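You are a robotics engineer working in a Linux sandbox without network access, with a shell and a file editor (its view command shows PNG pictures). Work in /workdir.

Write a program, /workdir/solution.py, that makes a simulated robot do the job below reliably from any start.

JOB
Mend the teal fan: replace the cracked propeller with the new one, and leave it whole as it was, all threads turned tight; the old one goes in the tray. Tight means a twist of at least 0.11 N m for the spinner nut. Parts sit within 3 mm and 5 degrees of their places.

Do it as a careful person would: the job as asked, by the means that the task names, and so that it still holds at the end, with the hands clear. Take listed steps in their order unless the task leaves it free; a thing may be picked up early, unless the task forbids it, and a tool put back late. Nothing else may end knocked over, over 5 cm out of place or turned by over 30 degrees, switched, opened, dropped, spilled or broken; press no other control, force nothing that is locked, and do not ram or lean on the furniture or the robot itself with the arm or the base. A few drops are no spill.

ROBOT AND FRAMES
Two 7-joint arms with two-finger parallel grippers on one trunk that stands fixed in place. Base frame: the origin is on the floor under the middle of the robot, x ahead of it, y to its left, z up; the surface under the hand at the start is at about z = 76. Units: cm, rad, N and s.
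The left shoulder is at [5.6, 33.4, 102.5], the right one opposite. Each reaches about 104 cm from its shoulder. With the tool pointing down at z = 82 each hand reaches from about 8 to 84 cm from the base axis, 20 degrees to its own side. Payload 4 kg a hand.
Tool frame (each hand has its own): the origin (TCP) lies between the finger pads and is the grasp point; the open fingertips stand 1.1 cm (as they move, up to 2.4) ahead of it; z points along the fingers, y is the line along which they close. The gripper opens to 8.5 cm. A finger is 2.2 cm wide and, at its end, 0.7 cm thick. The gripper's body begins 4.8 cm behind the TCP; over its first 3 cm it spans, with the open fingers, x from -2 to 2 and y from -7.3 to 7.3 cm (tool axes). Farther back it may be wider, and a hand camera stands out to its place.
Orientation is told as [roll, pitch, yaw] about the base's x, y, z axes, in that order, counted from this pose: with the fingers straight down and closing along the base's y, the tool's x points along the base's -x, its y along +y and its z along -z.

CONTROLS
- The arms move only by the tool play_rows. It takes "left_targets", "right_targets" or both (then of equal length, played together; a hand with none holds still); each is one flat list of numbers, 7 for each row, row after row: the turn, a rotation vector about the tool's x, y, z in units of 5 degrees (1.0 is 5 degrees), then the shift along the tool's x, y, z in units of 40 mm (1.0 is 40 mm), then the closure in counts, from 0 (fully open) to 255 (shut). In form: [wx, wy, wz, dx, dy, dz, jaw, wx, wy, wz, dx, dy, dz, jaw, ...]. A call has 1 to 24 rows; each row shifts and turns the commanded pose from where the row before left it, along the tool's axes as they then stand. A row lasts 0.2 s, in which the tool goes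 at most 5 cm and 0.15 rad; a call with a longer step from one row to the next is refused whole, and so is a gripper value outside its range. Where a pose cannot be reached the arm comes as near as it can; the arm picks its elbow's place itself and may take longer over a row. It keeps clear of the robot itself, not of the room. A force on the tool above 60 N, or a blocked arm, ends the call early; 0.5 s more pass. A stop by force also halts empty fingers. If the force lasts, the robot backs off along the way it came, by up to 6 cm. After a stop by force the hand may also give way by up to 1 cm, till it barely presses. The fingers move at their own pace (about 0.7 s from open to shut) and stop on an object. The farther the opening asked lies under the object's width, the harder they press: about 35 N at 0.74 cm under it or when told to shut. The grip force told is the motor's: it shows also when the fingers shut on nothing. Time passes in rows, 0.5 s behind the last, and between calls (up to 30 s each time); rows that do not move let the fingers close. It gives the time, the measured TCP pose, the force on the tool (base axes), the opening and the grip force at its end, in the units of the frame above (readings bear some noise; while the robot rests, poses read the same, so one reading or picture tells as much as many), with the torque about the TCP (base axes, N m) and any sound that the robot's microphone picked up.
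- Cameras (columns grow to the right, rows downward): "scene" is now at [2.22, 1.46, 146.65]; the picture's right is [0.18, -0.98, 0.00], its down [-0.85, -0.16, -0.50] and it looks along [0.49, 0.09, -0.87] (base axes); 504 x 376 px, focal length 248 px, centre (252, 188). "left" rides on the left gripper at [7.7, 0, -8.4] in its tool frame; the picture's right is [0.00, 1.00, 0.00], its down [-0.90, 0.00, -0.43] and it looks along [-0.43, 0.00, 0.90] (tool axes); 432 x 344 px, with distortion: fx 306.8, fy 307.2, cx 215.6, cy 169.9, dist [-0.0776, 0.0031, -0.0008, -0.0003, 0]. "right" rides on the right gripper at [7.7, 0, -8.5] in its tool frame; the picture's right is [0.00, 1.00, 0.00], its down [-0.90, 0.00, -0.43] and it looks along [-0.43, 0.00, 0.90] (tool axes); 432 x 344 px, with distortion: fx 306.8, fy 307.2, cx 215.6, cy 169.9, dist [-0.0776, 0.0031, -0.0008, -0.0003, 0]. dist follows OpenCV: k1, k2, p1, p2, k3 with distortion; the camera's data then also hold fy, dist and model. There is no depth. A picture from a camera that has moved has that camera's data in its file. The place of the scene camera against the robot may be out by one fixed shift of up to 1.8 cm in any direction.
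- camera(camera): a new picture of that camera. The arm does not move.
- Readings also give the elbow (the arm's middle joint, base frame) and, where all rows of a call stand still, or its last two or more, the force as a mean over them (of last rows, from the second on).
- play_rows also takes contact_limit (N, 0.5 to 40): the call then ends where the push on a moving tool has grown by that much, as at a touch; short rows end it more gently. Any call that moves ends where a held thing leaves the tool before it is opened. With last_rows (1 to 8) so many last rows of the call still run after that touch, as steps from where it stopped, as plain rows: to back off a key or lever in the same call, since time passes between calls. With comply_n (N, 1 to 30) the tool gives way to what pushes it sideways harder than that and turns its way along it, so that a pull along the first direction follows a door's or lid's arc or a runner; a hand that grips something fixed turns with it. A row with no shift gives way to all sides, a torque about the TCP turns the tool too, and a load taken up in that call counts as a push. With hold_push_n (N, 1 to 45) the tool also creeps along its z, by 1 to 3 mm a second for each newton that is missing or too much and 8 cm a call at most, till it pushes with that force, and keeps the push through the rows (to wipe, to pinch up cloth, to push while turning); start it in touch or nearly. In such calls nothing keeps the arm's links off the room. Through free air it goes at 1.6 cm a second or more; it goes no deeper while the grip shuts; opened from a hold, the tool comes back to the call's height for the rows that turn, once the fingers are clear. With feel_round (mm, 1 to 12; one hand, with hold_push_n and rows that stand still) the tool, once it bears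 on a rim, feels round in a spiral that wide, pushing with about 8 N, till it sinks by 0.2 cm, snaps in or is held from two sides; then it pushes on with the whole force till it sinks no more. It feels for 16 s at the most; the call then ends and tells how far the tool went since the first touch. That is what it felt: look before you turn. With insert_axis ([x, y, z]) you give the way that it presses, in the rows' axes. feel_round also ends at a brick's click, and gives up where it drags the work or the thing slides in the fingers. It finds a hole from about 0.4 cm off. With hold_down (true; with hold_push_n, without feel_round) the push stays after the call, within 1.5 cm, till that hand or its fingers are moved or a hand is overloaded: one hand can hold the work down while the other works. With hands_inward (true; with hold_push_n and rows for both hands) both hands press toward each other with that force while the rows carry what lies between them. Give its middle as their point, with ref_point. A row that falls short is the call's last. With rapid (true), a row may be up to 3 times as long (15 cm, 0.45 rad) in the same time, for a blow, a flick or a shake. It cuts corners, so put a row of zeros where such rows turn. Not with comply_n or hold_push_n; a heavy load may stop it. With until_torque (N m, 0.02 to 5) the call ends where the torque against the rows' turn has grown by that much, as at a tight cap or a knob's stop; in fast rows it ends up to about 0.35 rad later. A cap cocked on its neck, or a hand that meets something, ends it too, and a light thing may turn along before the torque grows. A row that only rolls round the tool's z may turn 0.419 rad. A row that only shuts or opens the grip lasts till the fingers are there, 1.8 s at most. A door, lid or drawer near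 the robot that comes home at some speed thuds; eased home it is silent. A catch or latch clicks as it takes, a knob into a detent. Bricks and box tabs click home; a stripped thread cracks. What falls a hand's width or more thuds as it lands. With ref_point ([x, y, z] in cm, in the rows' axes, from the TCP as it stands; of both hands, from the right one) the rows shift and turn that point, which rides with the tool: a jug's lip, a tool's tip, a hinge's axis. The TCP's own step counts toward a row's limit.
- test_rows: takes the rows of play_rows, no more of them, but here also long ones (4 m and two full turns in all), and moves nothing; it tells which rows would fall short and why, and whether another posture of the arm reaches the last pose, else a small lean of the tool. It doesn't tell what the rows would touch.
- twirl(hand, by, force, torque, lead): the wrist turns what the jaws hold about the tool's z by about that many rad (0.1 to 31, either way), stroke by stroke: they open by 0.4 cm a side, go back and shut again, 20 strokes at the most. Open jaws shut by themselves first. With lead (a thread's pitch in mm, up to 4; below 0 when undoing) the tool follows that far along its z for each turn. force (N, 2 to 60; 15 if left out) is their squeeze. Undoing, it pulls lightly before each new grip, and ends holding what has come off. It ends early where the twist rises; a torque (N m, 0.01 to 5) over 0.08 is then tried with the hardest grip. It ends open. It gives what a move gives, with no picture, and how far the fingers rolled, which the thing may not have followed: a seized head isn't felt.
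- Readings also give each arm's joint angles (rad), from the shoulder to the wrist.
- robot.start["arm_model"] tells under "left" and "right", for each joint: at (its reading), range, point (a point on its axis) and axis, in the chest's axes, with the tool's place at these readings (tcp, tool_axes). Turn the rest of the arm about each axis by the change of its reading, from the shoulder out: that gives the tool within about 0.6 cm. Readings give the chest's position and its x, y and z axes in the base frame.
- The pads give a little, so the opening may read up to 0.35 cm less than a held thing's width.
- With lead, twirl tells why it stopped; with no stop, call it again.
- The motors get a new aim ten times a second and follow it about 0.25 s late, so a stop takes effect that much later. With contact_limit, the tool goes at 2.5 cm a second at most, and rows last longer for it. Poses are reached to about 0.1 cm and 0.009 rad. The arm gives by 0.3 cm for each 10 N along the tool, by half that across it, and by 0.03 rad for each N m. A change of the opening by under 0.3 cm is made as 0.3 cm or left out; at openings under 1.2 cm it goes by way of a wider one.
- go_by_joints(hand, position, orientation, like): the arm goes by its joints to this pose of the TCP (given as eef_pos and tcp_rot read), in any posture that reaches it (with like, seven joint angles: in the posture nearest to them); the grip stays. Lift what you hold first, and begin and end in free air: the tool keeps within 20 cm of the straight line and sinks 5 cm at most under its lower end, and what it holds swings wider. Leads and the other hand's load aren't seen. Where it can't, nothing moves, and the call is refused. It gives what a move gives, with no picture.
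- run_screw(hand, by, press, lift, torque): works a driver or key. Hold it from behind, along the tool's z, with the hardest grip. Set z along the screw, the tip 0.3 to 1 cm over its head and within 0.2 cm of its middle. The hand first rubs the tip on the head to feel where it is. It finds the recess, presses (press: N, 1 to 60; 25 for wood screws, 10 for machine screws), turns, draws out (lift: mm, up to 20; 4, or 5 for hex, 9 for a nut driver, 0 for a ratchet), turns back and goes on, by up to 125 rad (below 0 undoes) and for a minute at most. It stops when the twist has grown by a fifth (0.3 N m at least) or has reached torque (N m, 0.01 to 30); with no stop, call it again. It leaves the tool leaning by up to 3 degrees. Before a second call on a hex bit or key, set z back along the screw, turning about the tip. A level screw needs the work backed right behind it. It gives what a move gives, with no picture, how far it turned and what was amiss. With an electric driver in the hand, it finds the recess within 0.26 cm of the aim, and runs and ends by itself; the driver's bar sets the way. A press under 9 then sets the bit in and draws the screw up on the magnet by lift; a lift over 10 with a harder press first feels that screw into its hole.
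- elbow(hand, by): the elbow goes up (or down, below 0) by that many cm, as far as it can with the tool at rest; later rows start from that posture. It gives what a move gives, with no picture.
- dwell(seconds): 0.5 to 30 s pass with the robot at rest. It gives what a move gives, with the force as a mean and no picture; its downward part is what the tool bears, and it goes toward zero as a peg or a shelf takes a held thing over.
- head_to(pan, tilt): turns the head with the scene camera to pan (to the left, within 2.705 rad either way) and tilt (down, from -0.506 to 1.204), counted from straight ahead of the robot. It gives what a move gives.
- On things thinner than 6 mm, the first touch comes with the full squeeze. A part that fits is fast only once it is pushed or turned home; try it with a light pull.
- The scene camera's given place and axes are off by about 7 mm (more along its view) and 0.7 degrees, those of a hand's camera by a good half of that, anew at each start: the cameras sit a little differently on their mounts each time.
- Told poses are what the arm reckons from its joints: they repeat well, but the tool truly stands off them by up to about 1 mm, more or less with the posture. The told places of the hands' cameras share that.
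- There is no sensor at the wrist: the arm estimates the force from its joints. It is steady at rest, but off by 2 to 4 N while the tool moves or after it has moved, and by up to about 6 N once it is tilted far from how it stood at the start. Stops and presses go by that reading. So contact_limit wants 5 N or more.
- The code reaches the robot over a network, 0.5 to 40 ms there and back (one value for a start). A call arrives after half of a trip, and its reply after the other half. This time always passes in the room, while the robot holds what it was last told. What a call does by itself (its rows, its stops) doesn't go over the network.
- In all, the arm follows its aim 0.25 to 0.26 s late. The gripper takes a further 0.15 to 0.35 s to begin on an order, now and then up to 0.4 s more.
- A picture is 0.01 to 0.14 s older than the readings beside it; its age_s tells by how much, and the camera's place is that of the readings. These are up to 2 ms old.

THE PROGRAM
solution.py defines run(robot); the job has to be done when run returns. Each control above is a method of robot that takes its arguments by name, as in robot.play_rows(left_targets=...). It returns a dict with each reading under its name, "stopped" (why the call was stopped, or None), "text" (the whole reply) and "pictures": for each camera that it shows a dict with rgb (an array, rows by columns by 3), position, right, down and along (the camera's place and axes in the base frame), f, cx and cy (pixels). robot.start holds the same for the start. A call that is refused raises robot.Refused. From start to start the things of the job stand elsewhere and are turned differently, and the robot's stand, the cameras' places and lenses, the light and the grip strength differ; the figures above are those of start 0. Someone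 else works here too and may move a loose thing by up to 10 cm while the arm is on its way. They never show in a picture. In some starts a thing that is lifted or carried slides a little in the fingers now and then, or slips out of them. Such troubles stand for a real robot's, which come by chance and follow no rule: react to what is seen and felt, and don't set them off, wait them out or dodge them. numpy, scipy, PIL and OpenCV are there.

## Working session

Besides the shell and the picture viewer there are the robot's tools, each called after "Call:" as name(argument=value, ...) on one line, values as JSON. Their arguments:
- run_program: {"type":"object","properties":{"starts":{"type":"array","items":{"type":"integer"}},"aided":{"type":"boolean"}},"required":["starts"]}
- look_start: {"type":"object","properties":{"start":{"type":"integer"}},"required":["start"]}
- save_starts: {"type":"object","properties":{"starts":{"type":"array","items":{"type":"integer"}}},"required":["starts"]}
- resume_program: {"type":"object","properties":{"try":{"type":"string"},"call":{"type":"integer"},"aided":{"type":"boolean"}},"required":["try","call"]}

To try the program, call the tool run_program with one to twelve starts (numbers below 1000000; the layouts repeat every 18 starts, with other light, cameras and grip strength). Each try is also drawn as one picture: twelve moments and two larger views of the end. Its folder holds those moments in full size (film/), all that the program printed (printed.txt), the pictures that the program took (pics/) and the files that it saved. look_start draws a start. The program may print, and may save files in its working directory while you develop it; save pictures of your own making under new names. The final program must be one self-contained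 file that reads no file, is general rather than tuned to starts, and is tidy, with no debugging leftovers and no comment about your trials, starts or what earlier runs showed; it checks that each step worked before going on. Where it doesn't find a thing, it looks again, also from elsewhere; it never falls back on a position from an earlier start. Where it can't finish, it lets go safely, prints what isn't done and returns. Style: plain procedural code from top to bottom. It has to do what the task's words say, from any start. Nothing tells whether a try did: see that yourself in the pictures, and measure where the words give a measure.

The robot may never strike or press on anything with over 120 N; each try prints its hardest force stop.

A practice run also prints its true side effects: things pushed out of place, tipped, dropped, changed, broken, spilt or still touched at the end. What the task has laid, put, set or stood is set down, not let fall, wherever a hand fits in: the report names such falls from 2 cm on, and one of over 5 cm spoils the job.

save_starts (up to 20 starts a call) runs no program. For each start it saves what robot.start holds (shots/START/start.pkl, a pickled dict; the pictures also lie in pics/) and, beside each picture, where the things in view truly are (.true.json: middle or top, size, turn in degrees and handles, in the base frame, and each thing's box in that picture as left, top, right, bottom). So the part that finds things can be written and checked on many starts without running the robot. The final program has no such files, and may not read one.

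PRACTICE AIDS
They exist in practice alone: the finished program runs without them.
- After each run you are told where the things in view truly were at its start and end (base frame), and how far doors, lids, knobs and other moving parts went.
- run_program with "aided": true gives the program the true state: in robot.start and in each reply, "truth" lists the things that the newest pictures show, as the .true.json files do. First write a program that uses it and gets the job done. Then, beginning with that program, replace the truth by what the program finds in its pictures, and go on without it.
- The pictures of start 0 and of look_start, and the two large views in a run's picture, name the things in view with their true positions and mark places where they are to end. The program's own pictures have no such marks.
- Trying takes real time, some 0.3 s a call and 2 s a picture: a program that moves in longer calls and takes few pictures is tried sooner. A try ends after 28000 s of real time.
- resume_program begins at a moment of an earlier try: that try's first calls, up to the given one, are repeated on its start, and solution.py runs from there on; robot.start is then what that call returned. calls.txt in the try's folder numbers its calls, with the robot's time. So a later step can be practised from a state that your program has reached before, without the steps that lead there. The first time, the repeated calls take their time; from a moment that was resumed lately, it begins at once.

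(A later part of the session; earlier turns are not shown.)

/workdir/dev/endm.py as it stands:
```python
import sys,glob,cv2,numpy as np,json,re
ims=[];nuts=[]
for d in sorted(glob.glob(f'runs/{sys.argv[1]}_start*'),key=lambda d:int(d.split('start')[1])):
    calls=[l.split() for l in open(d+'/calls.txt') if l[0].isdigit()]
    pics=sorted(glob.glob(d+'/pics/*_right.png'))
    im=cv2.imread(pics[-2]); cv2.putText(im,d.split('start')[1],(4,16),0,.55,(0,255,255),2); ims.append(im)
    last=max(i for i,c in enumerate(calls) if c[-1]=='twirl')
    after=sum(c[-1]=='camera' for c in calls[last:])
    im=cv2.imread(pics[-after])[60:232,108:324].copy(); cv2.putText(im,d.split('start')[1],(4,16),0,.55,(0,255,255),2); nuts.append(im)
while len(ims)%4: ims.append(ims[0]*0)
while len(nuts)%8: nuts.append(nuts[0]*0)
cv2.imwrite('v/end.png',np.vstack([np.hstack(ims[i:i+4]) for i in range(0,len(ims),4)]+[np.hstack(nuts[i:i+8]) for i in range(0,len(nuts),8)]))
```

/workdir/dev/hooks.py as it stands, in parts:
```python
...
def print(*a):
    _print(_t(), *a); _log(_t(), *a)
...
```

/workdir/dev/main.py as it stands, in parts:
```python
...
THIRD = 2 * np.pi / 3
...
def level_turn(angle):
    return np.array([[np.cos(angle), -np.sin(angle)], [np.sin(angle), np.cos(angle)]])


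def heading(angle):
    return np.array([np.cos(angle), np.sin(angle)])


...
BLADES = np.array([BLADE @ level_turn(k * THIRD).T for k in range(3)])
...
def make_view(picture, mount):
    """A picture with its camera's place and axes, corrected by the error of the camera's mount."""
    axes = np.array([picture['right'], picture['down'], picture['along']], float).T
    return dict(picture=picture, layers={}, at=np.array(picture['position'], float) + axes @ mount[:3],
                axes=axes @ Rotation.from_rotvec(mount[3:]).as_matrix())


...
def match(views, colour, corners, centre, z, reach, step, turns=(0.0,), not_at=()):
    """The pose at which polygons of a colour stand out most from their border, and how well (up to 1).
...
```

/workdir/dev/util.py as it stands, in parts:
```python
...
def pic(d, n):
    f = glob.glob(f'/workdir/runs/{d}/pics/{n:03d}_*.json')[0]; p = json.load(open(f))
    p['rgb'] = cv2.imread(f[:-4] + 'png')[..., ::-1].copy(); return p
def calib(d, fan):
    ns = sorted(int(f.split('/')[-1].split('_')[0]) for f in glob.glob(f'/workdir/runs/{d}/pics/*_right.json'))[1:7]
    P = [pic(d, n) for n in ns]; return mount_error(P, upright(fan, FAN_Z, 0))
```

View /workdir/v/end.png

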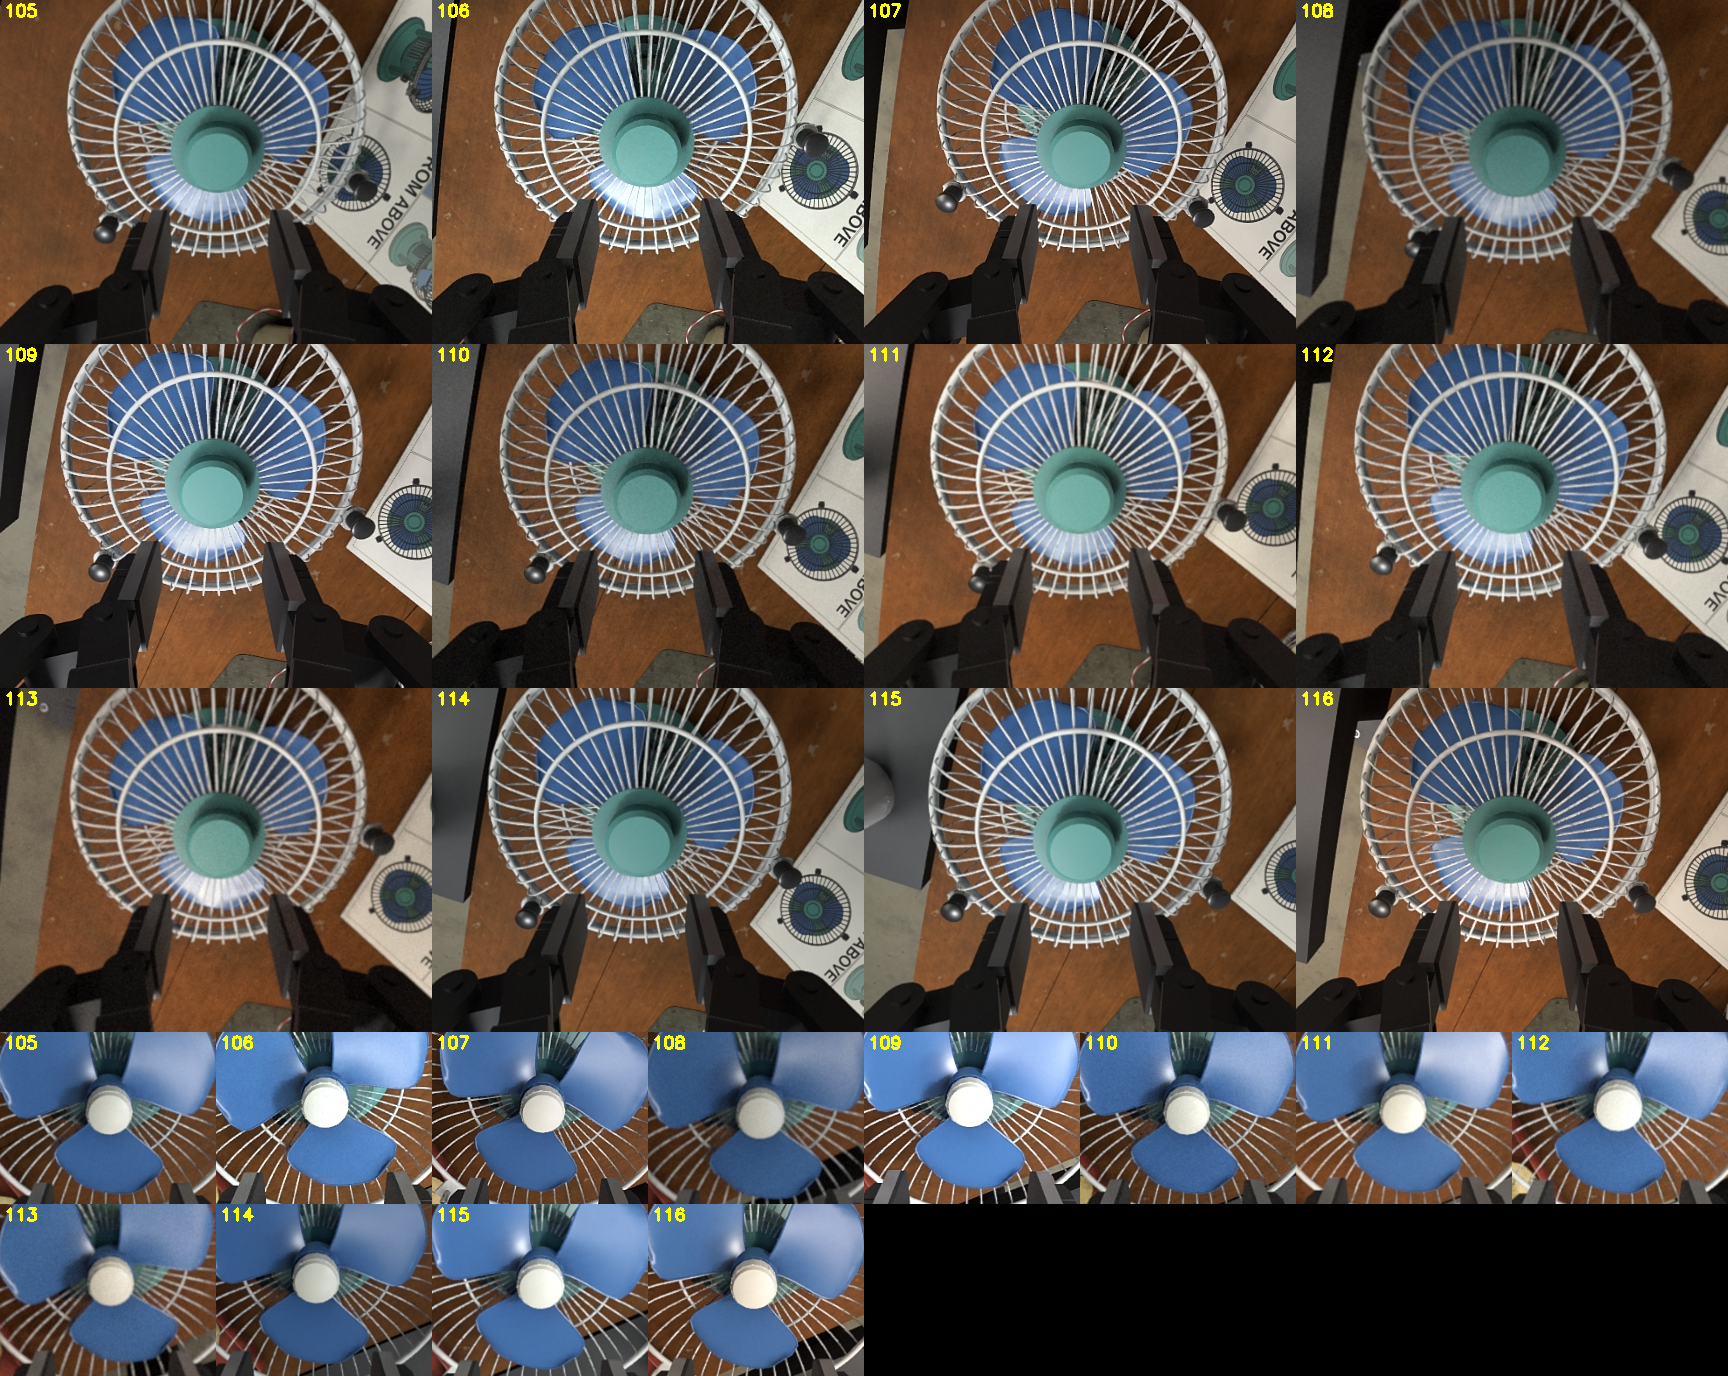

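Call:
run_program(starts=[117,118,119,120,121,122,123,124,125,126,127,128])

```text
start 117: the program ran to its end; ended at 1187 s after 367 calls; force stops 0; side effects: none; picture: runs/044_start117/film.png
truly, at the start (base frame, cm): teal fan middle [47.7, -13.6, 84.8], turned -74.0 degrees; new propeller middle [46.6, -42.8, 77.5], turned -177.0 degrees; wire dome middle [47.7, -13.6, 94.5], turned -74.0 degrees; spinner nut middle [46.8, -13.8, 93.4], turned -74.0 degrees; push-on clip middle [59.0, -10.4, 93.3], turned -74.0 degrees; push-on clip middle [37.7, -5.0, 93.3], turned -74.0 degrees; push-on clip middle [43.7, -26.2, 93.3], turned -74.0 degrees; cracked propeller middle [47.1, -14.8, 90.7], turned -74.0 degrees; tray top [42.1, 17.1, 76.4], turned -93.0 degrees; teal fan leaflet middle [81.0, 1.2, 89.3], turned -90.0 degrees; tray middle [42.1, 17.1, 77.7], turned -93.0 degrees; test block lid middle [62.2, 25.0, 79.0], turned to -0.0 degrees (shut 0.0, open 100.0); quick-connect test block middle [63.0, 25.0, 78.1], turned -90.0 degrees
truly, at the end (base frame, cm): teal fan middle [47.6, -13.6, 84.8], turned -74.0 degrees; new propeller middle [45.9, -13.6, 90.7], turned 159.0 degrees; wire dome middle [47.7, -13.6, 94.5], turned -74.0 degrees; push-on clip middle [59.0, -10.4, 93.3], turned -74.0 degrees; push-on clip middle [37.7, -5.0, 93.3], turned -75.0 degrees; push-on clip middle [43.6, -26.2, 93.3], turned -73.0 degrees; cracked propeller middle [42.5, 15.9, 77.9], turned -74.0 degrees; tray top [42.1, 17.1, 76.4], turned -93.0 degrees; new white capacitor middle [58.1, 48.7, 76.9], turned -70.0 degrees; new black capacitor middle [65.3, 51.9, 76.9], turned -20.0 degrees; test block lid middle [62.2, 25.0, 79.0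], turned to -0.0 degrees (shut 0.0, open 100.0); capacitor meter middle [68.0, 60.0, 78.3], turned -90.0 degrees; quick-connect test block middle [63.0, 25.0, 78.1], turned -90.0 degrees; insulating tape middle [57.0, 70.0, 76.9], turned -90.0 degrees; tray middle [42.1, 17.1, 77.7], turned -93.0 degrees
truly, parts that move: test block lid turns from 0 (shut) to 100 (open) degrees: -0 at the start, -0 to -0 on the way, -0 at the end; fan head turns from 0 (shut) to 35 (open) degrees: 0.1 at the start, 0.1 to 0.1 on the way, 0.1 at the end; fan rotor turns from 0 (shut) to 360 (open) degrees: -0 at the start, -0 to -0 on the way, -0 at the end
The fan is mended.

start 118: the program ran to its end; ended at 1165 s after 370 calls; force stops 0; side effects: none; picture: runs/044_start118/film.png
truly, at the start (base frame, cm): teal fan middle [35.8, -13.1, 84.8], turned -111.0 degrees; new propeller middle [39.7, -49.9, 77.5], turned 28.0 degrees; wire dome middle [35.8, -13.2, 94.5], turned -111.0 degrees; push-on clip middle [46.8, -17.3, 93.3], turned -111.0 degrees; push-on clip middle [32.9, -0.3, 93.3], turned -111.0 degrees; push-on clip middle [25.1, -20.8, 93.3], turned -111.0 degrees; cracked propeller middle [34.6, -13.7, 90.7], turned -111.0 degrees; tray top [32.8, 17.8, 76.4], turned -93.0 degrees; teal fan leaflet middle [72.0, -1.2, 89.3], turned -90.0 degrees; test block lid middle [52.2, 25.0, 79.0], turned to -0.0 degrees (shut 0.0, open 100.0); quick-connect test block middle [53.0, 25.0, 78.1], turned -90.0 degrees; tray middle [32.8, 17.8, 77.7], turned -93.0 degrees
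truly, at the end (base frame, cm): teal fan middle [35.8, -13.2, 84.8], turned -111.0 degrees; new propeller middle [35.9, -12.7, 90.7], turned 9.0 degrees; wire dome middle [35.8, -13.2, 94.5], turned -111.0 degrees; push-on clip middle [46.8, -17.4, 93.3], turned -111.0 degrees; push-on clip middle [32.9, -0.3, 93.3], turned -112.0 degrees; push-on clip middle [25.1, -20.9, 93.3], turned -110.0 degrees; cracked propeller middle [32.5, 16.7, 77.9], turned -111.0 degrees; tray top [32.8, 17.8, 76.4], turned -93.0 degrees; new white capacitor middle [48.1, 48.7, 76.9], turned -70.0 degrees; meter test key middle [50.8, 60.0, 79.8], slid to -0.0 (shut 0.0, open 0.2); new black capacitor middle [55.3, 51.9, 76.9], turned -20.0 degrees; test block lid middle [52.2, 25.0, 79.0], turned to -0.0 degrees (shut 0.0, open 100.0); red motor lead middle [70.5, -49.7, 83.2]; capacitor meter middle [58.0, 60.0, 78.3], turned -90.0 degrees; quick-connect test block middle [53.0, 25.0, 78.1], turned -90.0 degrees; fan head middle [77.0, -50.4, 86.1], turned to 0.1 degrees (shut 0.0, open 35.0)
truly, parts that move: test block lid turns from 0 (shut) to 100 (open) degrees: -0 at the start, -0 to -0 on the way, -0 at the end; fan head turns from 0 (shut) to 35 (open) degrees: 0.1 at the start, 0.1 to 0.1 on the way, 0.1 at the end; meter test key slides from 0 (shut) to 2 (open) mm: -0 at the start, -0 to -0 on the way, -0 at the end; fan rotor turns from 0 (shut) to 360 (open) degrees: -0 at the start, -0 to -0 on the way, -0 at the end
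The fan is mended.

start 119: the program ran to its end; ended at 1165 s after 372 calls; force stops 0; side effects: none; picture: runs/044_start119/film.png
truly, at the start (base frame, cm): teal fan middle [39.1, -7.2, 84.8], turned -93.0 degrees; new propeller middle [37.6, -43.1, 77.5], turned 40.0 degrees; wire dome middle [39.1, -7.2, 94.5], turned -93.0 degrees; spinner nut middle [38.2, -7.2, 93.4], turned -93.0 degrees; push-on clip middle [50.9, -7.8, 93.3], turned -93.0 degrees; push-on clip middle [32.4, 4.2, 93.3], turned -93.0 degrees; push-on clip middle [31.3, -17.8, 93.3], turned -93.0 degrees; cracked propeller middle [38.1, -8.1, 90.7], turned -93.0 degrees; tray top [32.4, 19.5, 76.4], turned -92.0 degrees; tray middle [32.4, 19.5, 77.7], turned -92.0 degrees; test block lid middle [52.3, 30.0, 79.0], turned to -0.0 degrees (shut 0.0, open 100.0)
truly, at the end (base frame, cm): teal fan middle [39.0, -7.3, 84.8], turned -93.0 degrees; new propeller middle [38.9, -6.8, 90.7], turned 26.0 degrees; wire dome middle [39.1, -7.3, 94.5], turned -93.0 degrees; push-on clip middle [50.8, -7.8, 93.3], turned -93.0 degrees; push-on clip middle [32.3, 4.1, 93.3], turned -95.0 degrees; push-on clip middle [31.2, -17.9, 93.3], turned -92.0 degrees; cracked propeller middle [32.5, 18.6, 77.9], turned -93.0 degrees; tray top [32.4, 19.5, 76.4], turned -92.0 degrees; new white capacitor middle [48.1, 53.7, 76.9], turned -70.0 degrees; test block lid middle [52.3, 30.0, 79.0], turned to -0.0 degrees (shut 0.0, open 100.0); new black capacitor middle [55.3, 56.9, 76.9], turned -20.0 degrees; quick-connect test block middle [53.0, 30.0, 78.1], turned -90.0 degrees; red motor lead middle [70.5, -44.7, 83.2]; capacitor meter middle [58.0, 65.0, 78.3], turned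 -90.0 degrees; fan head middle [76.9, -45.4, 86.1], turned to 0.1 degrees (shut 0.0, open 35.0); taped splice middle [66.4, -55.7, 76.5], turned -90.0 degrees
truly, parts that move: test block lid turns from 0 (shut) to 100 (open) degrees: -0 at the start, -0 to -0 on the way, -0 at the end; fan head turns from 0 (shut) to 35 (open) degrees: 0.1 at the start, 0.1 to 0.1 on the way, 0.1 at the end; fan rotor turns from 0 (shut) to 360 (open) degrees: -0 at the start, -0 to -0 on the way, -0 at the end
The fan is mended.

start 120: the program ran to its end; ended at 1175 s after 367 calls; force stops 0; side effects: none; picture: runs/044_start120/film.png
truly, at the start (base frame, cm): teal fan middle [43.4, -18.4, 84.8], turned -80.0 degrees; new propeller middle [45.5, -48.7, 77.5], turned 44.0 degrees; wire dome middle [43.4, -18.4, 94.5], turned -80.0 degrees; push-on clip middle [55.0, -16.3, 93.3], turned -80.0 degrees; push-on clip middle [34.3, -8.9, 93.3], turned -80.0 degrees; push-on clip middle [38.2, -30.5, 93.3], turned -80.0 degrees; cracked propeller middle [42.7, -19.5, 90.7], turned -80.0 degrees; tray top [37.4, 9.8, 76.4], turned -94.0 degrees; test block lid middle [57.2, 20.0, 79.0], turned to -0.0 degrees (shut 0.0, open 100.0); teal fan leaflet middle [76.9, -5.6, 89.3], turned -90.0 degrees; quick-connect test block middle [58.0, 20.0, 78.1], turned -90.0 degrees; tray middle [37.4, 9.8, 77.7], turned -94.0 degrees
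truly, at the end (base frame, cm): teal fan middle [43.5, -18.6, 84.8], turned -83.0 degrees; new propeller middle [43.4, -18.2, 90.7], turned 36.0 degrees; wire dome middle [43.6, -18.6, 94.5], turned -83.0 degrees; push-on clip middle [55.2, -17.2, 93.3], turned -80.0 degrees; push-on clip middle [34.9, -8.6, 93.3], turned -80.0 degrees; push-on clip middle [37.6, -30.4, 93.3], turned -79.0 degrees; cracked propeller middle [37.5, 8.8, 77.9], turned -80.0 degrees; tray top [37.4, 9.8, 76.4], turned -94.0 degrees; new white capacitor middle [53.1, 43.7, 76.9], turned -70.0 degrees; new black capacitor middle [60.3, 46.9, 76.9], turned -20.0 degrees; capacitor meter middle [63.0, 55.0, 78.3], turned -90.0 degrees; insulating tape middle [52.0, 65.0, 76.9], turned -90.0 degrees; red motor lead middle [75.5, -54.7, 83.2]; test block lid middle [57.2, 20.0, 79.0], turned to -0.0 degrees (shut 0.0, open 100.0); quick-connect test block middle [58.0, 20.0, 78.1], turned -90.0 degrees; taped splice middle [71.4, -65.7, 76.5], turned -90.0 degrees
truly, parts that move: test block lid turns from 0 (shut) to 100 (open) degrees: -0 at the start, -0 to -0 on the way, -0 at the end; fan head turns from 0 (shut) to 35 (open) degrees: 0.1 at the start, 0.1 to 0.1 on the way, 0.1 at the end; fan rotor turns from 0 (shut) to 360 (open) degrees: -0 at the start, -0 to -0 on the way, -0 at the end
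The fan is mended.

start 121: the program ran to its end; ended at 1180 s after 372 calls; force stops 0; side effects: none; picture: runs/044_start121/film.png
truly, at the start (base frame, cm): teal fan middle [49.6, -10.9, 84.8], turned -86.0 degrees; new propeller middle [42.0, -40.5, 77.5], turned -49.0 degrees; wire dome middle [49.7, -10.9, 94.5], turned -86.0 degrees; spinner nut middle [48.7, -11.0, 93.4], turned -86.0 degrees; push-on clip middle [61.4, -10.2, 93.3], turned -86.0 degrees; push-on clip middle [41.7, -0.4, 93.3], turned -86.0 degrees; push-on clip middle [43.1, -22.4, 93.3], turned -86.0 degrees; cracked propeller middle [48.8, -12.0, 90.7], turned -86.0 degrees; tray top [37.3, 23.5, 76.4], turned -87.0 degrees; tray middle [37.3, 23.5, 77.7], turned -87.0 degrees
truly, at the end (base frame, cm): teal fan middle [49.6, -11.0, 84.8], turned -86.0 degrees; new propeller middle [48.7, -12.0, 90.7], turned -88.0 degrees; wire dome middle [49.6, -11.0, 94.5], turned -86.0 degrees; push-on clip middle [41.6, -0.5, 93.3], turned -88.0 degrees; push-on clip middle [43.1, -22.4, 93.3], turned -85.0 degrees; cracked propeller middle [37.5, 22.2, 77.9], turned -86.0 degrees; tray top [37.3, 23.5, 76.4], turned -87.0 degrees; new white capacitor middle [53.1, 53.7, 76.9], turned -70.0 degrees; test block lid middle [57.3, 30.0, 79.0], turned to -0.0 degrees (shut 0.0, open 100.0); new black capacitor middle [60.3, 56.9, 76.9], turned -20.0 degrees; quick-connect test block middle [58.0, 30.0, 78.1], turned -90.0 degrees; tray middle [37.3, 23.5, 77.7], turned -87.0 degrees; red motor lead middle [75.5, -44.7, 83.2]; capacitor meter middle [63.0, 65.0, 78.3], turned -90.0 degrees; taped splice middle [71.4, -55.7, 76.5], turned -90.0 degrees
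truly, parts that move: test block lid turns from 0 (shut) to 100 (open) degrees: -0 at the start, -0 to -0 on the way, -0 at the end; fan head turns from 0 (shut) to 35 (open) degrees: 0.1 at the start, 0.1 to 0.1 on the way, 0.1 at the end; fan rotor turns from 0 (shut) to 360 (open) degrees: -0 at the start, -0 to -0 on the way, -0 at the end
The fan is mended.

start 122: the program ran to its end; ended at 1173 s after 373 calls; force stops 0; side effects: none; picture: runs/044_start122/film.png
truly, at the start (base frame, cm): teal fan middle [43.6, -2.6, 84.8], turned -105.0 degrees; new propeller middle [37.3, -32.1, 77.5], turned -112.0 degrees; wire dome middle [43.6, -2.6, 94.5], turned -105.0 degrees; spinner nut middle [42.7, -2.4, 93.4], turned -105.0 degrees; push-on clip middle [55.0, -5.7, 93.3], turned -105.0 degrees; push-on clip middle [39.4, 9.9, 93.3], turned -105.0 degrees; push-on clip middle [33.7, -11.4, 93.3], turned -105.0 degrees; cracked propeller middle [42.5, -3.3, 90.7], turned -105.0 degrees; tray top [37.0, 28.6, 76.4], turned -94.0 degrees; tray middle [37.0, 28.6, 77.7], turned -94.0 degrees; test block lid middle [57.2, 35.0, 79.0], turned to -0.0 degrees (shut 0.0, open 100.0); quick-connect test block middle [58.0, 35.0, 78.1], turned -90.0 degrees
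truly, at the end (base frame, cm): teal fan middle [43.6, -2.7, 84.8], turned -105.0 degrees; new propeller middle [42.5, -3.4, 90.7], turned -105.0 degrees; wire dome middle [43.6, -2.7, 94.5], turned -105.0 degrees; push-on clip middle [54.9, -5.8, 93.3], turned -105.0 degrees; push-on clip middle [39.4, 9.9, 93.3], turned -106.0 degrees; push-on clip middle [33.6, -11.3, 93.3], turned -105.0 degrees; cracked propeller middle [36.7, 27.7, 77.9], turned -113.0 degrees; tray top [37.0, 28.6, 76.4], turned -94.0 degrees; test block lid middle [57.2, 35.0, 79.0], turned to -0.0 degrees (shut 0.0, open 100.0); new white capacitor middle [53.1, 58.7, 76.9], turned -70.0 degrees; quick-connect test block middle [58.0, 35.0, 78.1], turned -90.0 degrees; tray middle [37.0, 28.6, 77.7], turned -94.0 degrees; new black capacitor middle [60.3, 61.9, 76.9], turned -20.0 degrees; red motor lead middle [75.5, -39.7, 83.2]; taped splice middle [71.4, -50.7, 76.5], turned -90.0 degrees
truly, parts that move: test block lid turns from 0 (shut) to 100 (open) degrees: -0 at the start, -0 to -0 on the way, -0 at the end; fan head turns from 0 (shut) to 35 (open) degrees: 0.1 at the start, 0.1 to 0.1 on the way, 0.1 at the end; fan rotor turns from 0 (shut) to 360 (open) degrees: -0 at the start, -0 to -0 on the way, -0 at the end
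The fan is mended.

start 123: the program ran to its end; ended at 1187 s after 376 calls; force stops 0; side effects: none; picture: runs/044_start123/film.png
truly, at the start (base frame, cm): teal fan middle [51.6, -3.6, 84.8], turned -88.0 degrees; new propeller middle [46.7, -33.1, 77.5], turned -136.0 degrees; wire dome middle [51.6, -3.6, 94.5], turned -88.0 degrees; spinner nut middle [50.6, -3.7, 93.4], turned -88.0 degrees; push-on clip middle [63.3, -3.2, 93.3], turned -88.0 degrees; push-on clip middle [43.9, 7.1, 93.3], turned -88.0 degrees; push-on clip middle [44.7, -14.9, 93.3], turned -88.0 degrees; cracked propeller middle [50.7, -4.6, 90.7], turned -88.0 degrees; tray top [36.9, 26.6, 76.4], turned -87.0 degrees; tray middle [36.9, 26.6, 77.7], turned -87.0 degrees; test block lid middle [57.3, 35.0, 79.0], turned to -0.0 degrees (shut 0.0, open 100.0); teal fan leaflet middle [76.0, 7.0, 89.3], turned -90.0 degrees; quick-connect test block middle [58.0, 35.0, 78.1], turned -90.0 degrees
truly, at the end (base frame, cm): teal fan middle [51.5, -3.7, 84.8], turned -89.0 degrees; new propeller middle [50.6, -4.6, 90.7], turned -88.0 degrees; wire dome middle [51.6, -3.7, 94.5], turned -89.0 degrees; push-on clip middle [63.3, -3.4, 93.3], turned -89.0 degrees; push-on clip middle [44.0, 7.1, 93.3], turned -89.0 degrees; push-on clip middle [44.5, -14.8, 93.3], turned -88.0 degrees; cracked propeller middle [36.9, 25.5, 77.9], turned -88.0 degrees; tray top [36.9, 26.6, 76.4], turned -87.0 degrees; test block lid middle [57.3, 35.0, 79.0], turned to -0.0 degrees (shut 0.0, open 100.0); new white capacitor middle [53.1, 58.7, 76.9], turned -70.0 degrees; quick-connect test block middle [58.0, 35.0, 78.1], turned -90.0 degrees; tray middle [36.9, 26.6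, 77.7], turned -87.0 degrees; new black capacitor middle [60.3, 61.9, 76.9], turned -20.0 degrees; red motor lead middle [75.5, -39.7, 83.2]; taped splice middle [71.4, -50.7, 76.5], turned -90.0 degrees
truly, parts that move: test block lid turns from 0 (shut) to 100 (open) degrees: -0 at the start, -0 to -0 on the way, -0 at the end; fan head turns from 0 (shut) to 35 (open) degrees: 0.1 at the start, 0.1 to 0.1 on the way, 0.1 at the end; fan rotor turns from 0 (shut) to 360 (open) degrees: -0 at the start, -0 to -0 on the way, -0 at the end
The fan is mended.

start 124: the program ran to its end; ended at 1178 s after 370 calls; force stops 0; side effects: none; picture: runs/044_start124/film.png
truly, at the start (base frame, cm): teal fan middle [42.9, -8.9, 84.8], turned -72.0 degrees; new propeller middle [34.4, -40.6, 77.5], turned -57.0 degrees; wire dome middle [42.9, -8.9, 94.5], turned -72.0 degrees; spinner nut middle [42.0, -9.2, 93.4], turned -72.0 degrees; push-on clip middle [54.1, -5.3, 93.3], turned -72.0 degrees; push-on clip middle [32.6, -0.7, 93.3], turned -72.0 degrees; push-on clip middle [39.4, -21.6, 93.3], turned -72.0 degrees; cracked propeller middle [42.3, -10.1, 90.7], turned -72.0 degrees; tray top [32.8, 22.5, 76.4], turned -83.0 degrees; tray middle [32.8, 22.5, 77.7], turned -83.0 degrees
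truly, at the end (base frame, cm): teal fan middle [42.9, -8.9, 84.8], turned -72.0 degrees; new propeller middle [42.2, -10.2, 90.7], turned -76.0 degrees; wire dome middle [42.9, -8.9, 94.5], turned -72.0 degrees; push-on clip middle [54.1, -5.3, 93.3], turned -85.0 degrees; push-on clip middle [32.5, -0.8, 93.3], turned -73.0 degrees; push-on clip middle [39.4, -21.7, 93.3], turned -71.0 degrees; cracked propeller middle [33.0, 21.7, 77.9], turned -72.0 degrees; tray top [32.8, 22.5, 76.4], turned -83.0 degrees; new white capacitor middle [48.1, 53.7, 76.9], turned -70.0 degrees; test block lid middle [52.3, 30.0, 79.0], turned to -0.0 degrees (shut 0.0, open 100.0); new black capacitor middle [55.3, 56.9, 76.9], turned -20.0 degrees; quick-connect test block middle [53.0, 30.0, 78.1], turned -90.0 degrees; red motor lead middle [70.5, -44.7, 83.2]; capacitor meter middle [58.0, 65.0, 78.3], turned -90.0 degrees; taped splice middle [66.4, -55.7, 76.5], turned -90.0 degrees; fan head middle [76.9, -45.4, 86.1], turned to 0.1 degrees (shut 0.0, open 35.0)
truly, parts that move: fan head turns from 0 (shut) to 35 (open) degrees: 0.1 at the start, 0.1 to 0.1 on the way, 0.1 at the end; test block lid turns from 0 (shut) to 100 (open) degrees: -0 at the start, -0 to -0 on the way, -0 at the end; fan rotor turns from 0 (shut) to 360 (open) degrees: -0 at the start, -0 to -0 on the way, -0 at the end
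The fan is mended.

start 125: the program ran to its end; ended at 1154 s after 364 calls; force stops 0; side effects: none; picture: runs/044_start125/film.png
truly, at the start (base frame, cm): teal fan middle [47.3, 0.5, 84.8], turned -102.0 degrees; new propeller middle [45.4, -33.5, 77.5], turned -42.0 degrees; wire dome middle [47.3, 0.5, 94.5], turned -102.0 degrees; spinner nut middle [46.4, 0.7, 93.4], turned -102.0 degrees; push-on clip middle [58.8, -1.8, 93.3], turned -102.0 degrees; push-on clip middle [42.4, 12.8, 93.3], turned -102.0 degrees; push-on clip middle [38.0, -8.8, 93.3], turned -102.0 degrees; cracked propeller middle [46.2, -0.2, 90.7], turned -102.0 degrees; tray top [37.5, 30.9, 76.4], turned -91.0 degrees; tray middle [37.5, 30.9, 77.7], turned -91.0 degrees
truly, at the end (base frame, cm): teal fan middle [47.3, 0.5, 84.8], turned -101.0 degrees; new propeller middle [46.3, -0.3, 90.7], turned -98.0 degrees; wire dome middle [47.3, 0.5, 94.5], turned -101.0 degrees; push-on clip middle [58.8, -1.8, 93.3], turned -112.0 degrees; push-on clip middle [42.3, 12.7, 93.3], turned -104.0 degrees; push-on clip middle [38.0, -8.8, 93.3], turned -101.0 degrees; cracked propeller middle [37.2, 29.9, 77.9], turned -101.0 degrees; tray top [37.5, 30.9, 76.4], turned -91.0 degrees; test block lid middle [57.3, 40.0, 79.0], turned to -0.0 degrees (shut 0.0, open 100.0); quick-connect test block middle [58.0, 40.0, 78.1], turned -90.0 degrees; tray middle [37.5, 30.9, 77.7], turned -91.0 degrees; new white capacitor middle [53.1, 63.7, 76.9], turned -70.0 degrees; red motor lead middle [75.5, -34.7, 83.2]; new black capacitor middle [60.3, 66.9, 76.9], turned -20.0 degrees; taped splice middle [71.4, -45.7, 76.5], turned -90.0 degrees
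truly, parts that move: test block lid turns from 0 (shut) to 100 (open) degrees: -0 at the start, -0 to -0 on the way, -0 at the end; fan head turns from 0 (shut) to 35 (open) degrees: 0.1 at the start, 0.1 to 0.1 on the way, 0.1 at the end; fan rotor turns from 0 (shut) to 360 (open) degrees: -0 at the start, -0 to -0 on the way, -0 at the end
The fan is mended.

start 126: the program ran to its end; ended at 1177 s after 373 calls; force stops 0; side effects: none; picture: runs/044_start126/film.png
truly, at the start (base frame, cm): teal fan middle [39.8, 3.8, 84.8], turned -83.0 degrees; new propeller middle [42.9, -23.9, 77.5], turned 28.0 degrees; wire dome middle [39.8, 3.8, 94.5], turned -83.0 degrees; spinner nut middle [38.8, 3.7, 93.4], turned -83.0 degrees; push-on clip middle [51.4, 5.3, 93.3], turned -83.0 degrees; push-on clip middle [31.1, 13.7, 93.3], turned -83.0 degrees; push-on clip middle [34.0, -8.1, 93.3], turned -83.0 degrees; cracked propeller middle [39.0, 2.7, 90.7], turned -83.0 degrees; tray top [37.8, 34.9, 76.4], turned -88.0 degrees; tray middle [37.8, 34.9, 77.7], turned -88.0 degrees
truly, at the end (base frame, cm): teal fan middle [39.8, 3.6, 84.8], turned -82.0 degrees; new propeller middle [39.7, 4.1, 90.7], turned 37.0 degrees; wire dome middle [39.9, 3.7, 94.5], turned -82.0 degrees; push-on clip middle [51.5, 5.2, 93.3], turned -83.0 degrees; push-on clip middle [31.1, 13.6, 93.3], turned -82.0 degrees; push-on clip middle [34.0, -8.2, 93.3], turned -83.0 degrees; cracked propeller middle [38.1, 33.9, 77.9], turned -83.0 degrees; tray top [37.8, 34.9, 76.4], turned -88.0 degrees; test block lid middle [57.3, 40.0, 79.0], turned to -0.0 degrees (shut 0.0, open 100.0); tray middle [37.8, 34.9, 77.7], turned -88.0 degrees; quick-connect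 test block middle [58.0, 40.0, 78.1], turned -90.0 degrees; new white capacitor middle [53.1, 63.7, 76.9], turned -70.0 degrees; red motor lead middle [75.5, -34.7, 83.2]; new black capacitor middle [60.3, 66.9, 76.9], turned -20.0 degrees; taped splice middle [71.4, -45.7, 76.5], turned -90.0 degrees
truly, parts that move: test block lid turns from 0 (shut) to 100 (open) degrees: -0 at the start, -0 to -0 on the way, -0 at the end; fan head turns from 0 (shut) to 35 (open) degrees: 0.1 at the start, 0.1 to 0.1 on the way, 0.1 at the end; fan rotor turns from 0 (shut) to 360 (open) degrees: -0 at the start, -0 to -0 on the way, -0 at the end
The fan is mended.

start 127: the program ran to its end; ended at 1167 s after 371 calls; force stops 0; side effects: none; picture: runs/044_start127/film.png
truly, at the start (base frame, cm): teal fan middle [43.1, -18.6, 84.8], turned -87.0 degrees; new propeller middle [42.4, -47.3, 77.5], turned 136.0 degrees; wire dome middle [43.1, -18.6, 94.5], turned -87.0 degrees; spinner nut middle [42.1, -18.6, 93.4], turned -87.0 degrees; push-on clip middle [54.8, -18.0, 93.3], turned -87.0 degrees; push-on clip middle [35.3, -7.9, 93.3], turned -87.0 degrees; push-on clip middle [36.3, -29.9, 93.3], turned -87.0 degrees; cracked propeller middle [42.2, -19.6, 90.7], turned -87.0 degrees; tray top [37.7, 12.3, 76.4], turned -95.0 degrees; tray middle [37.7, 12.3, 77.7], turned -95.0 degrees; test block lid middle [57.2, 20.0, 79.0], turned to -0.0 degrees (shut 0.0, open 100.0); teal fan leaflet middle [75.9, -5.5, 89.3], turned -88.0 degrees; quick-connect test block middle [58.0, 20.0, 78.1], turned -90.0 degrees
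truly, at the end (base frame, cm): teal fan middle [43.1, -18.6, 84.8], turned -87.0 degrees; new propeller middle [41.2, -18.2, 90.7], turned 153.0 degrees; wire dome middle [43.1, -18.5, 94.5], turned -87.0 degrees; push-on clip middle [54.8, -18.0, 93.3], turned -87.0 degrees; push-on clip middle [35.2, -8.0, 93.3], turned -88.0 degrees; push-on clip middle [36.4, -30.0, 93.3], turned -86.0 degrees; cracked propeller middle [37.7, 11.3, 77.9], turned -87.0 degrees; tray top [37.7, 12.3, 76.4], turned -95.0 degrees; new white capacitor middle [53.1, 43.7, 76.9], turned -70.0 degrees; new black capacitor middle [60.3, 46.9, 76.9], turned -20.0 degrees; capacitor meter middle [63.0, 55.0, 78.3], turned -90.0 degrees; insulating tape middle [52.0, 65.0, 76.9], turned -90.0 degrees; red motor lead middle [75.5, -54.7, 83.2]; test block lid middle [57.2, 20.0, 79.0], turned to -0.0 degrees (shut 0.0, open 100.0); quick-connect test block middle [58.0, 20.0, 78.1], turned -90.0 degrees; taped splice middle [71.4, -65.7, 76.5], turned -90.0 degrees
truly, parts that move: test block lid turns from 0 (shut) to 100 (open) degrees: -0 at the start, -0 to -0 on the way, -0 at the end; fan head turns from 0 (shut) to 35 (open) degrees: 0.1 at the start, 0.1 to 0.1 on the way, 0.1 at the end; fan rotor turns from 0 (shut) to 360 (open) degrees: -0 at the start, -0 to -0 on the way, -0 at the end
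The fan is mended.

start 128: the program ran to its end; ended at 1149 s after 371 calls; force stops 0; side effects: none; picture: runs/044_start128/film.png
truly, at the start (base frame, cm): teal fan middle [40.5, -9.3, 84.8], turned -88.0 degrees; new propeller middle [36.7, -44.3, 77.5], turned 19.0 degrees; wire dome middle [40.5, -9.3, 94.5], turned -88.0 degrees; spinner nut middle [39.5, -9.3, 93.4], turned -88.0 degrees; push-on clip middle [52.2, -8.9, 93.3], turned -88.0 degrees; push-on clip middle [32.9, 1.5, 93.3], turned -88.0 degrees; push-on clip middle [33.5, -20.5, 93.3], turned -88.0 degrees; cracked propeller middle [39.6, -10.2, 90.7], turned -88.0 degrees; tray top [32.2, 20.5, 76.4], turned -85.0 degrees; teal fan leaflet middle [71.2, -0.1, 89.3], turned -88.0 degrees; tray middle [32.2, 20.5, 77.7], turned -85.0 degrees; test block lid middle [52.3, 30.0, 79.0], turned to -0.0 degrees (shut 0.0, open 100.0); quick-connect test block middle [53.0, 30.0, 78.1], turned -90.0 degrees
truly, at the end (base frame, cm): teal fan middle [40.4, -9.3, 84.8], turned -88.0 degrees; new propeller middle [40.3, -8.9, 90.7], turned 32.0 degrees; wire dome middle [40.5, -9.3, 94.5], turned -88.0 degrees; push-on clip middle [52.2, -8.9, 93.3], turned -89.0 degrees; push-on clip middle [32.8, 1.5, 93.3], turned -90.0 degrees; push-on clip middle [33.5, -20.5, 93.3], turned -88.0 degrees; cracked propeller middle [32.2, 19.6, 77.9], turned -88.0 degrees; tray top [32.2, 20.5, 76.4], turned -85.0 degrees; new white capacitor middle [48.1, 53.7, 76.9], turned -70.0 degrees; test block lid middle [52.3, 30.0, 79.0], turned to -0.0 degrees (shut 0.0, open 100.0); new black capacitor middle [55.3, 56.9, 76.9], turned -20.0 degrees; quick-connect test block middle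 [53.0, 30.0, 78.1], turned -90.0 degrees; red motor lead middle [70.5, -44.7, 83.2]; capacitor meter middle [58.0, 65.0, 78.3], turned -90.0 degrees; taped splice middle [66.4, -55.7, 76.5], turned -90.0 degrees; fan head middle [76.9, -45.4, 86.1], turned to 0.1 degrees (shut 0.0, open 35.0)
truly, parts that move: test block lid turns from 0 (shut) to 100 (open) degrees: -0 at the start, -0 to -0 on the way, -0 at the end; fan head turns from 0 (shut) to 35 (open) degrees: 0.1 at the start, 0.1 to 0.1 on the way, 0.1 at the end; fan rotor turns from 0 (shut) to 360 (open) degrees: -0 at the start, -0 to -0 on the way, -0 at the end
The fan is mended.
```

```bash
cd /workdir && python3 dev/endm.py 044; cat runs/044_*/printed.txt | sort | uniq -c; cat dev/util.py | head -40; ls runs/044_start117/pics | grep png | tr '\n' ' '
```

```text
     12 The fan is mended.
import pickle, json, time, glob, sys
from main import *
import main
def load(f): return pickle.load(open(f, 'rb'))
def axis(truth, names=('teal fan', 'wire dome')):
    f = [t for n in names for t in truth if t['name'] == n][0]; a = np.radians(f['yaw'] + 90)
    return np.array(f['centre'][:2]) - 0.97 * heading(a), a
def hubof(truth, name):
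    f = [t for t in truth if t['name'] == name][0]; a = np.radians(f['yaw'])
    return np.array(f['centre'][:2]) - level_turn(a) @ [0.97, 0.05], a
def draw(view, outline, pose, k=3, box=None):
    im = cv2.resize(view['picture']['rgb'].astype(np.uint8)[..., ::-1].copy(), None, fx=k, fy=k, interpolation=cv2.INTER_CUBIC)
    P = outline[:, :3] @ Rotation.from_euler('zyx', pose[:2:-1]).as_matrix().T + pose[:3]
    uv = project(view, P)[0]
    for u in uv: cv2.circle(im, (int(((u[0] + .5) * k - .5) * 16), int(((u[1] + .5) * k - .5) * 16)), 18, (0, 0, 255), -1, cv2.LINE_AA, 4)
    if box:
        c = ((uv.mean(0) + .5) * k).astype(int); im = cv2.copyMakeBorder(im, box, box, box, box, 0)[c[1]:c[1] + 2 * box, c[0]:c[0] + 2 * box]
    return im
np.set_printoptions(precision=2, suppress=True, linewidth=200)
def pic(d, n):
    f = glob.glob(f'/workdir/runs/{d}/pics/{n:03d}_*.json')[0]; p = json.load(open(f))
    p['rgb'] = cv2.imread(f[:-4] + 'png')[..., ::-1].copy(); return p
def calib(d, fan):
    ns = sorted(int(f.split('/')[-1].split('_')[0]) for f in glob.glob(f'/workdir/runs/{d}/pics/*_right.json'))[1:7]
    P = [pic(d, n) for n in ns]; return mount_error(P, upright(fan, FAN_Z, 0))
000_left.png 000_right.png 000_scene.png 008_scene.png 009_scene.png 010_scene.png 017_left.png 019_left.png 022_left.png 024_left.png 027_left.png 029_left.png 039_right.png 041_right.png 044_right.png 046_right.png 049_right.png 051_right.png 055_right.png 059_right.png 064_right.png 066_right.png 069_right.png 072_right.png 078_right.png 082_right.png 086_right.png 094_right.png 100_right.png 104_right.png 108_right.png 115_right.png 121_right.png 125_right.png 129_right.png 136_right.png 143_right.png 147_right.png 154_right.png 161_right.png 166_right.png 170_right.png 173_right.png 197_right.png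 203_right.png 210_left.png 214_left.png 217_left.png 220_left.png 224_left.png 232_left.png 234_left.png 241_right.png 244_right.png 249_right.png 253_right.png 255_right.png 261_right.png 264_right.png 266_right.png 270_right.png 274_right.png 278_right.png 280_right.png 302_right.png 305_right.png 307_right.png 310_right.png 315_right.png 320_right.png 325_right.png 331_right.png 334_right.png 336_right.png 339_right.png 344_right.png 348_right.png 351_right.png 360_right.png 363_right.png 367_right.png 371_right.png 374_right.png 383_right.png 386_right.png 391_right.png 395_right.png 398_right.png 408_right.png 411_right.png 
```

View /workdir/v/end.png

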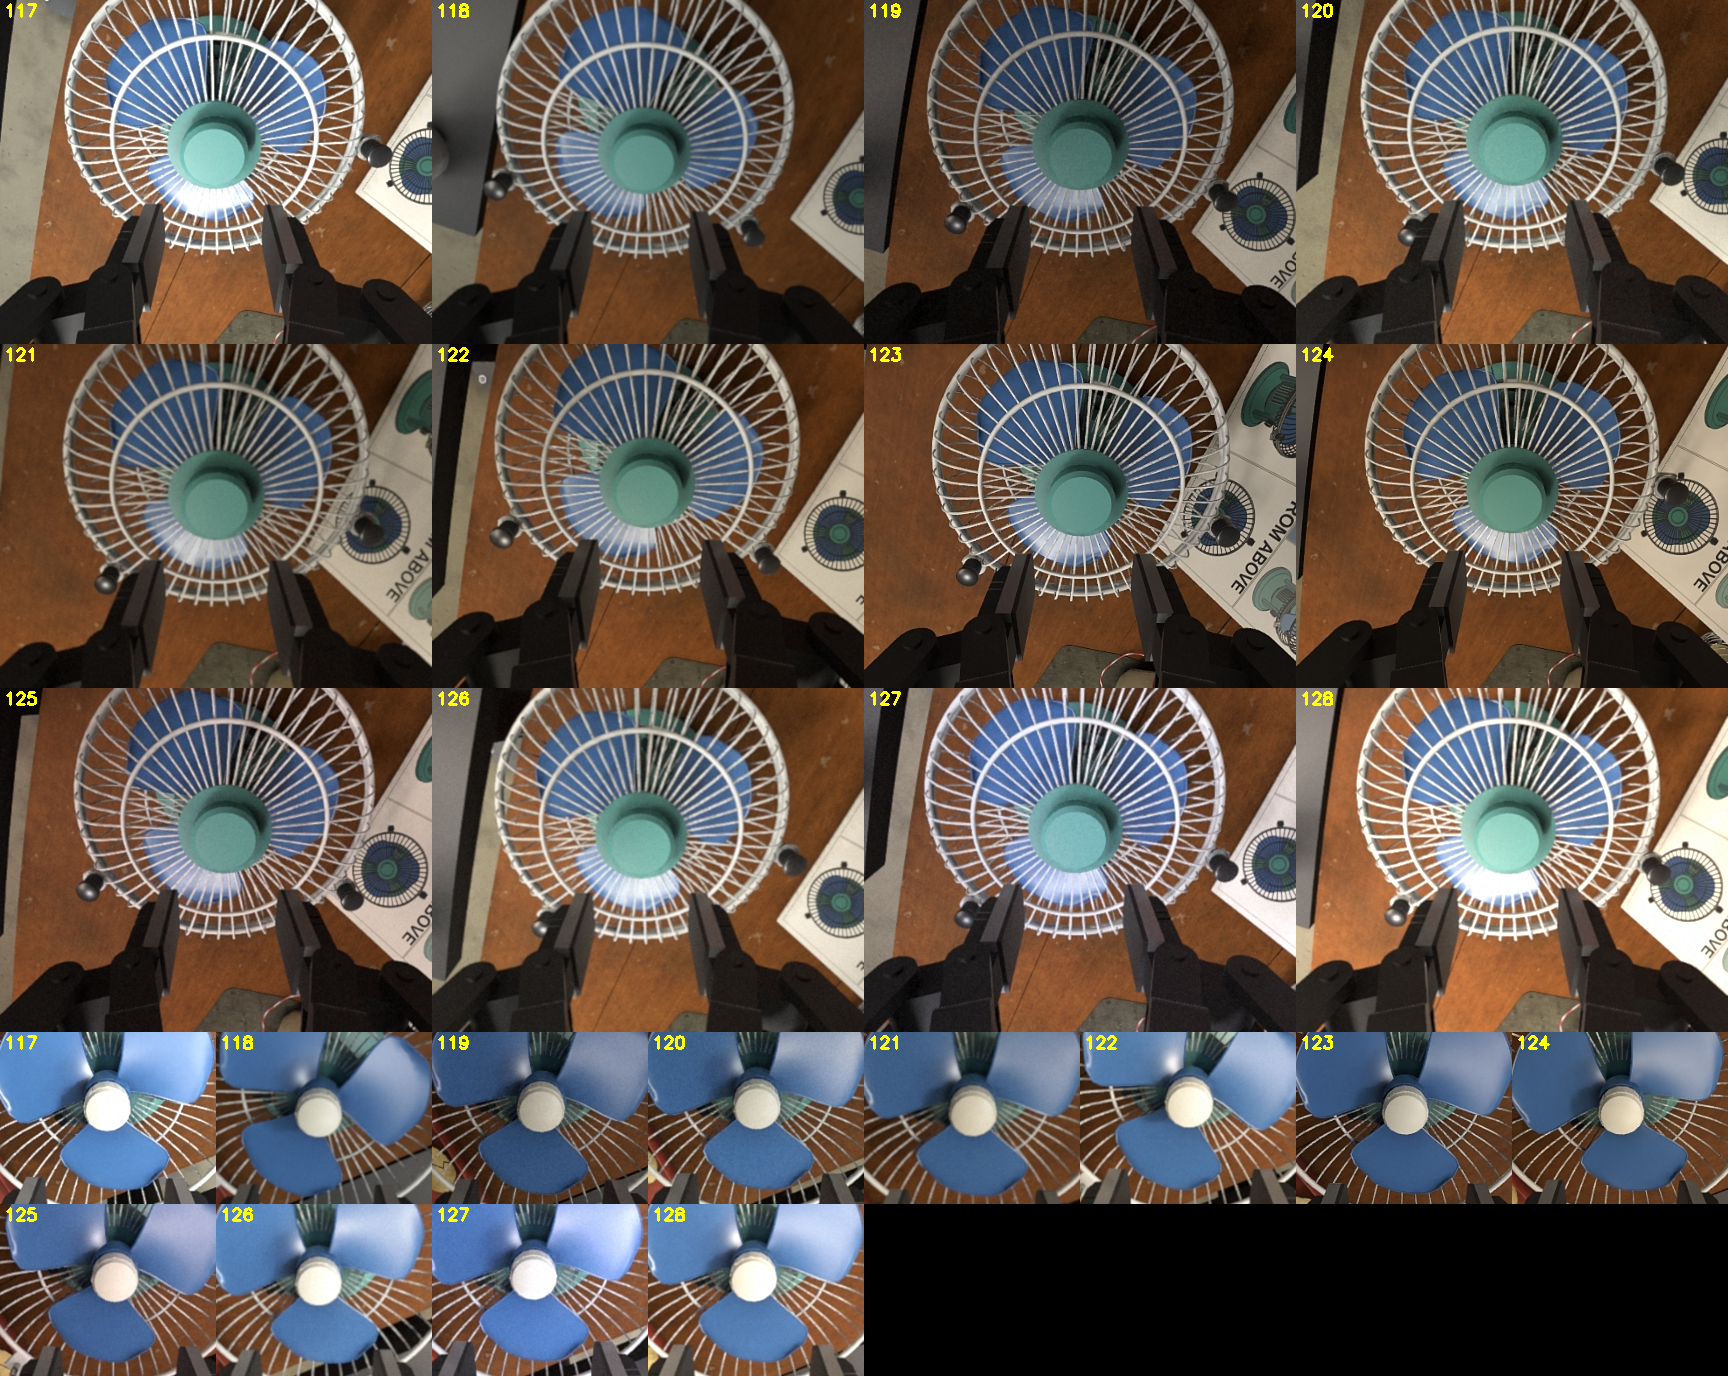

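```bash
cd /workdir/dev && cat > yawchk.py <<'E'
from util import *
def blades(d, n, colour, centre, z, mount=np.zeros(6)):
    v = make_view(pic(d, n), mount)
    p, s = match([v], colour, BLADES, centre, z + 1.2, 0.6, 0.2, np.arange(120) * THIRD / 120)
    return np.degrees(p[5]), s
if __name__ == '__main__':
    d='044_start117'
    fan=np.array([47.7,-13.6])-0.97*heading(np.radians(16))
    mount,fanp,_=calib(d,fan); print(mount,fanp)
    print('old true', -74%120)
    for n in (197,203,214,217,220): print('old',n,blades(d,n,'yellow',fanp,89.22,mount if n<205 else np.zeros(6)))
    print('new true on table', -177%120)
    hub=np.array([46.6,-42.8])-level_turn(np.radians(-177))@[.97,.05]
    for n in (64,66,69,72,249,253): print('new',n,blades(d,n,'blue',hub,76,mount))
    for n in (261,264,266,270,280,302,305,307,310): print('on fan',n,blades(d,n,'blue',fanp,89.22,mount))
    print('end true',159%120)
E
python3 yawchk.py
```

```text
[ 0.05  0.1  -0.12 -0.    0.   -0.  ] [ 46.78 -13.9   91.78   0.     0.     0.  ]
old true 46
old 197 (np.float64(52.99999999999999), np.float32(0.085012525))
old 203 (np.float64(0.0), np.float32(0.0))
old 214 (np.float64(46.99999999999999), np.float32(0.80932003))
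old 217 (np.float64(46.99999999999999), np.float32(0.7538786))
old 220 (np.float64(46.99999999999999), np.float32(0.6751023))
new true on table 63
new 64 (np.float64(62.999999999999986), np.float32(0.7951709))
new 66 (np.float64(64.0), np.float32(0.7105332))
new 69 (np.float64(62.0), np.float32(0.67549336))
new 72 (np.float64(64.0), np.float32(0.8202377))
new 249 (np.float64(64.0), np.float32(0.8276517))
new 253 (np.float64(68.0), np.float32(0.56694037))
on fan 261 (np.float64(40.99999999999999), np.float32(0.79281646))
on fan 264 (np.float64(39.99999999999999), np.float32(0.6272625))
on fan 266 (np.float64(39.99999999999999), np.float32(0.64000356))
on fan 270 (np.float64(40.99999999999999), np.float32(0.7888743))
on fan 280 (np.float64(42.0), np.float32(0.59735566))
on fan 302 (np.float64(39.0), np.float32(0.8254151))
on fan 305 (np.float64(39.99999999999999), np.float32(0.6553341))
on fan 307 (np.float64(39.99999999999999), np.float32(0.6747725))
on fan 310 (np.float64(40.99999999999999), np.float32(0.8259505))
end true 39
```

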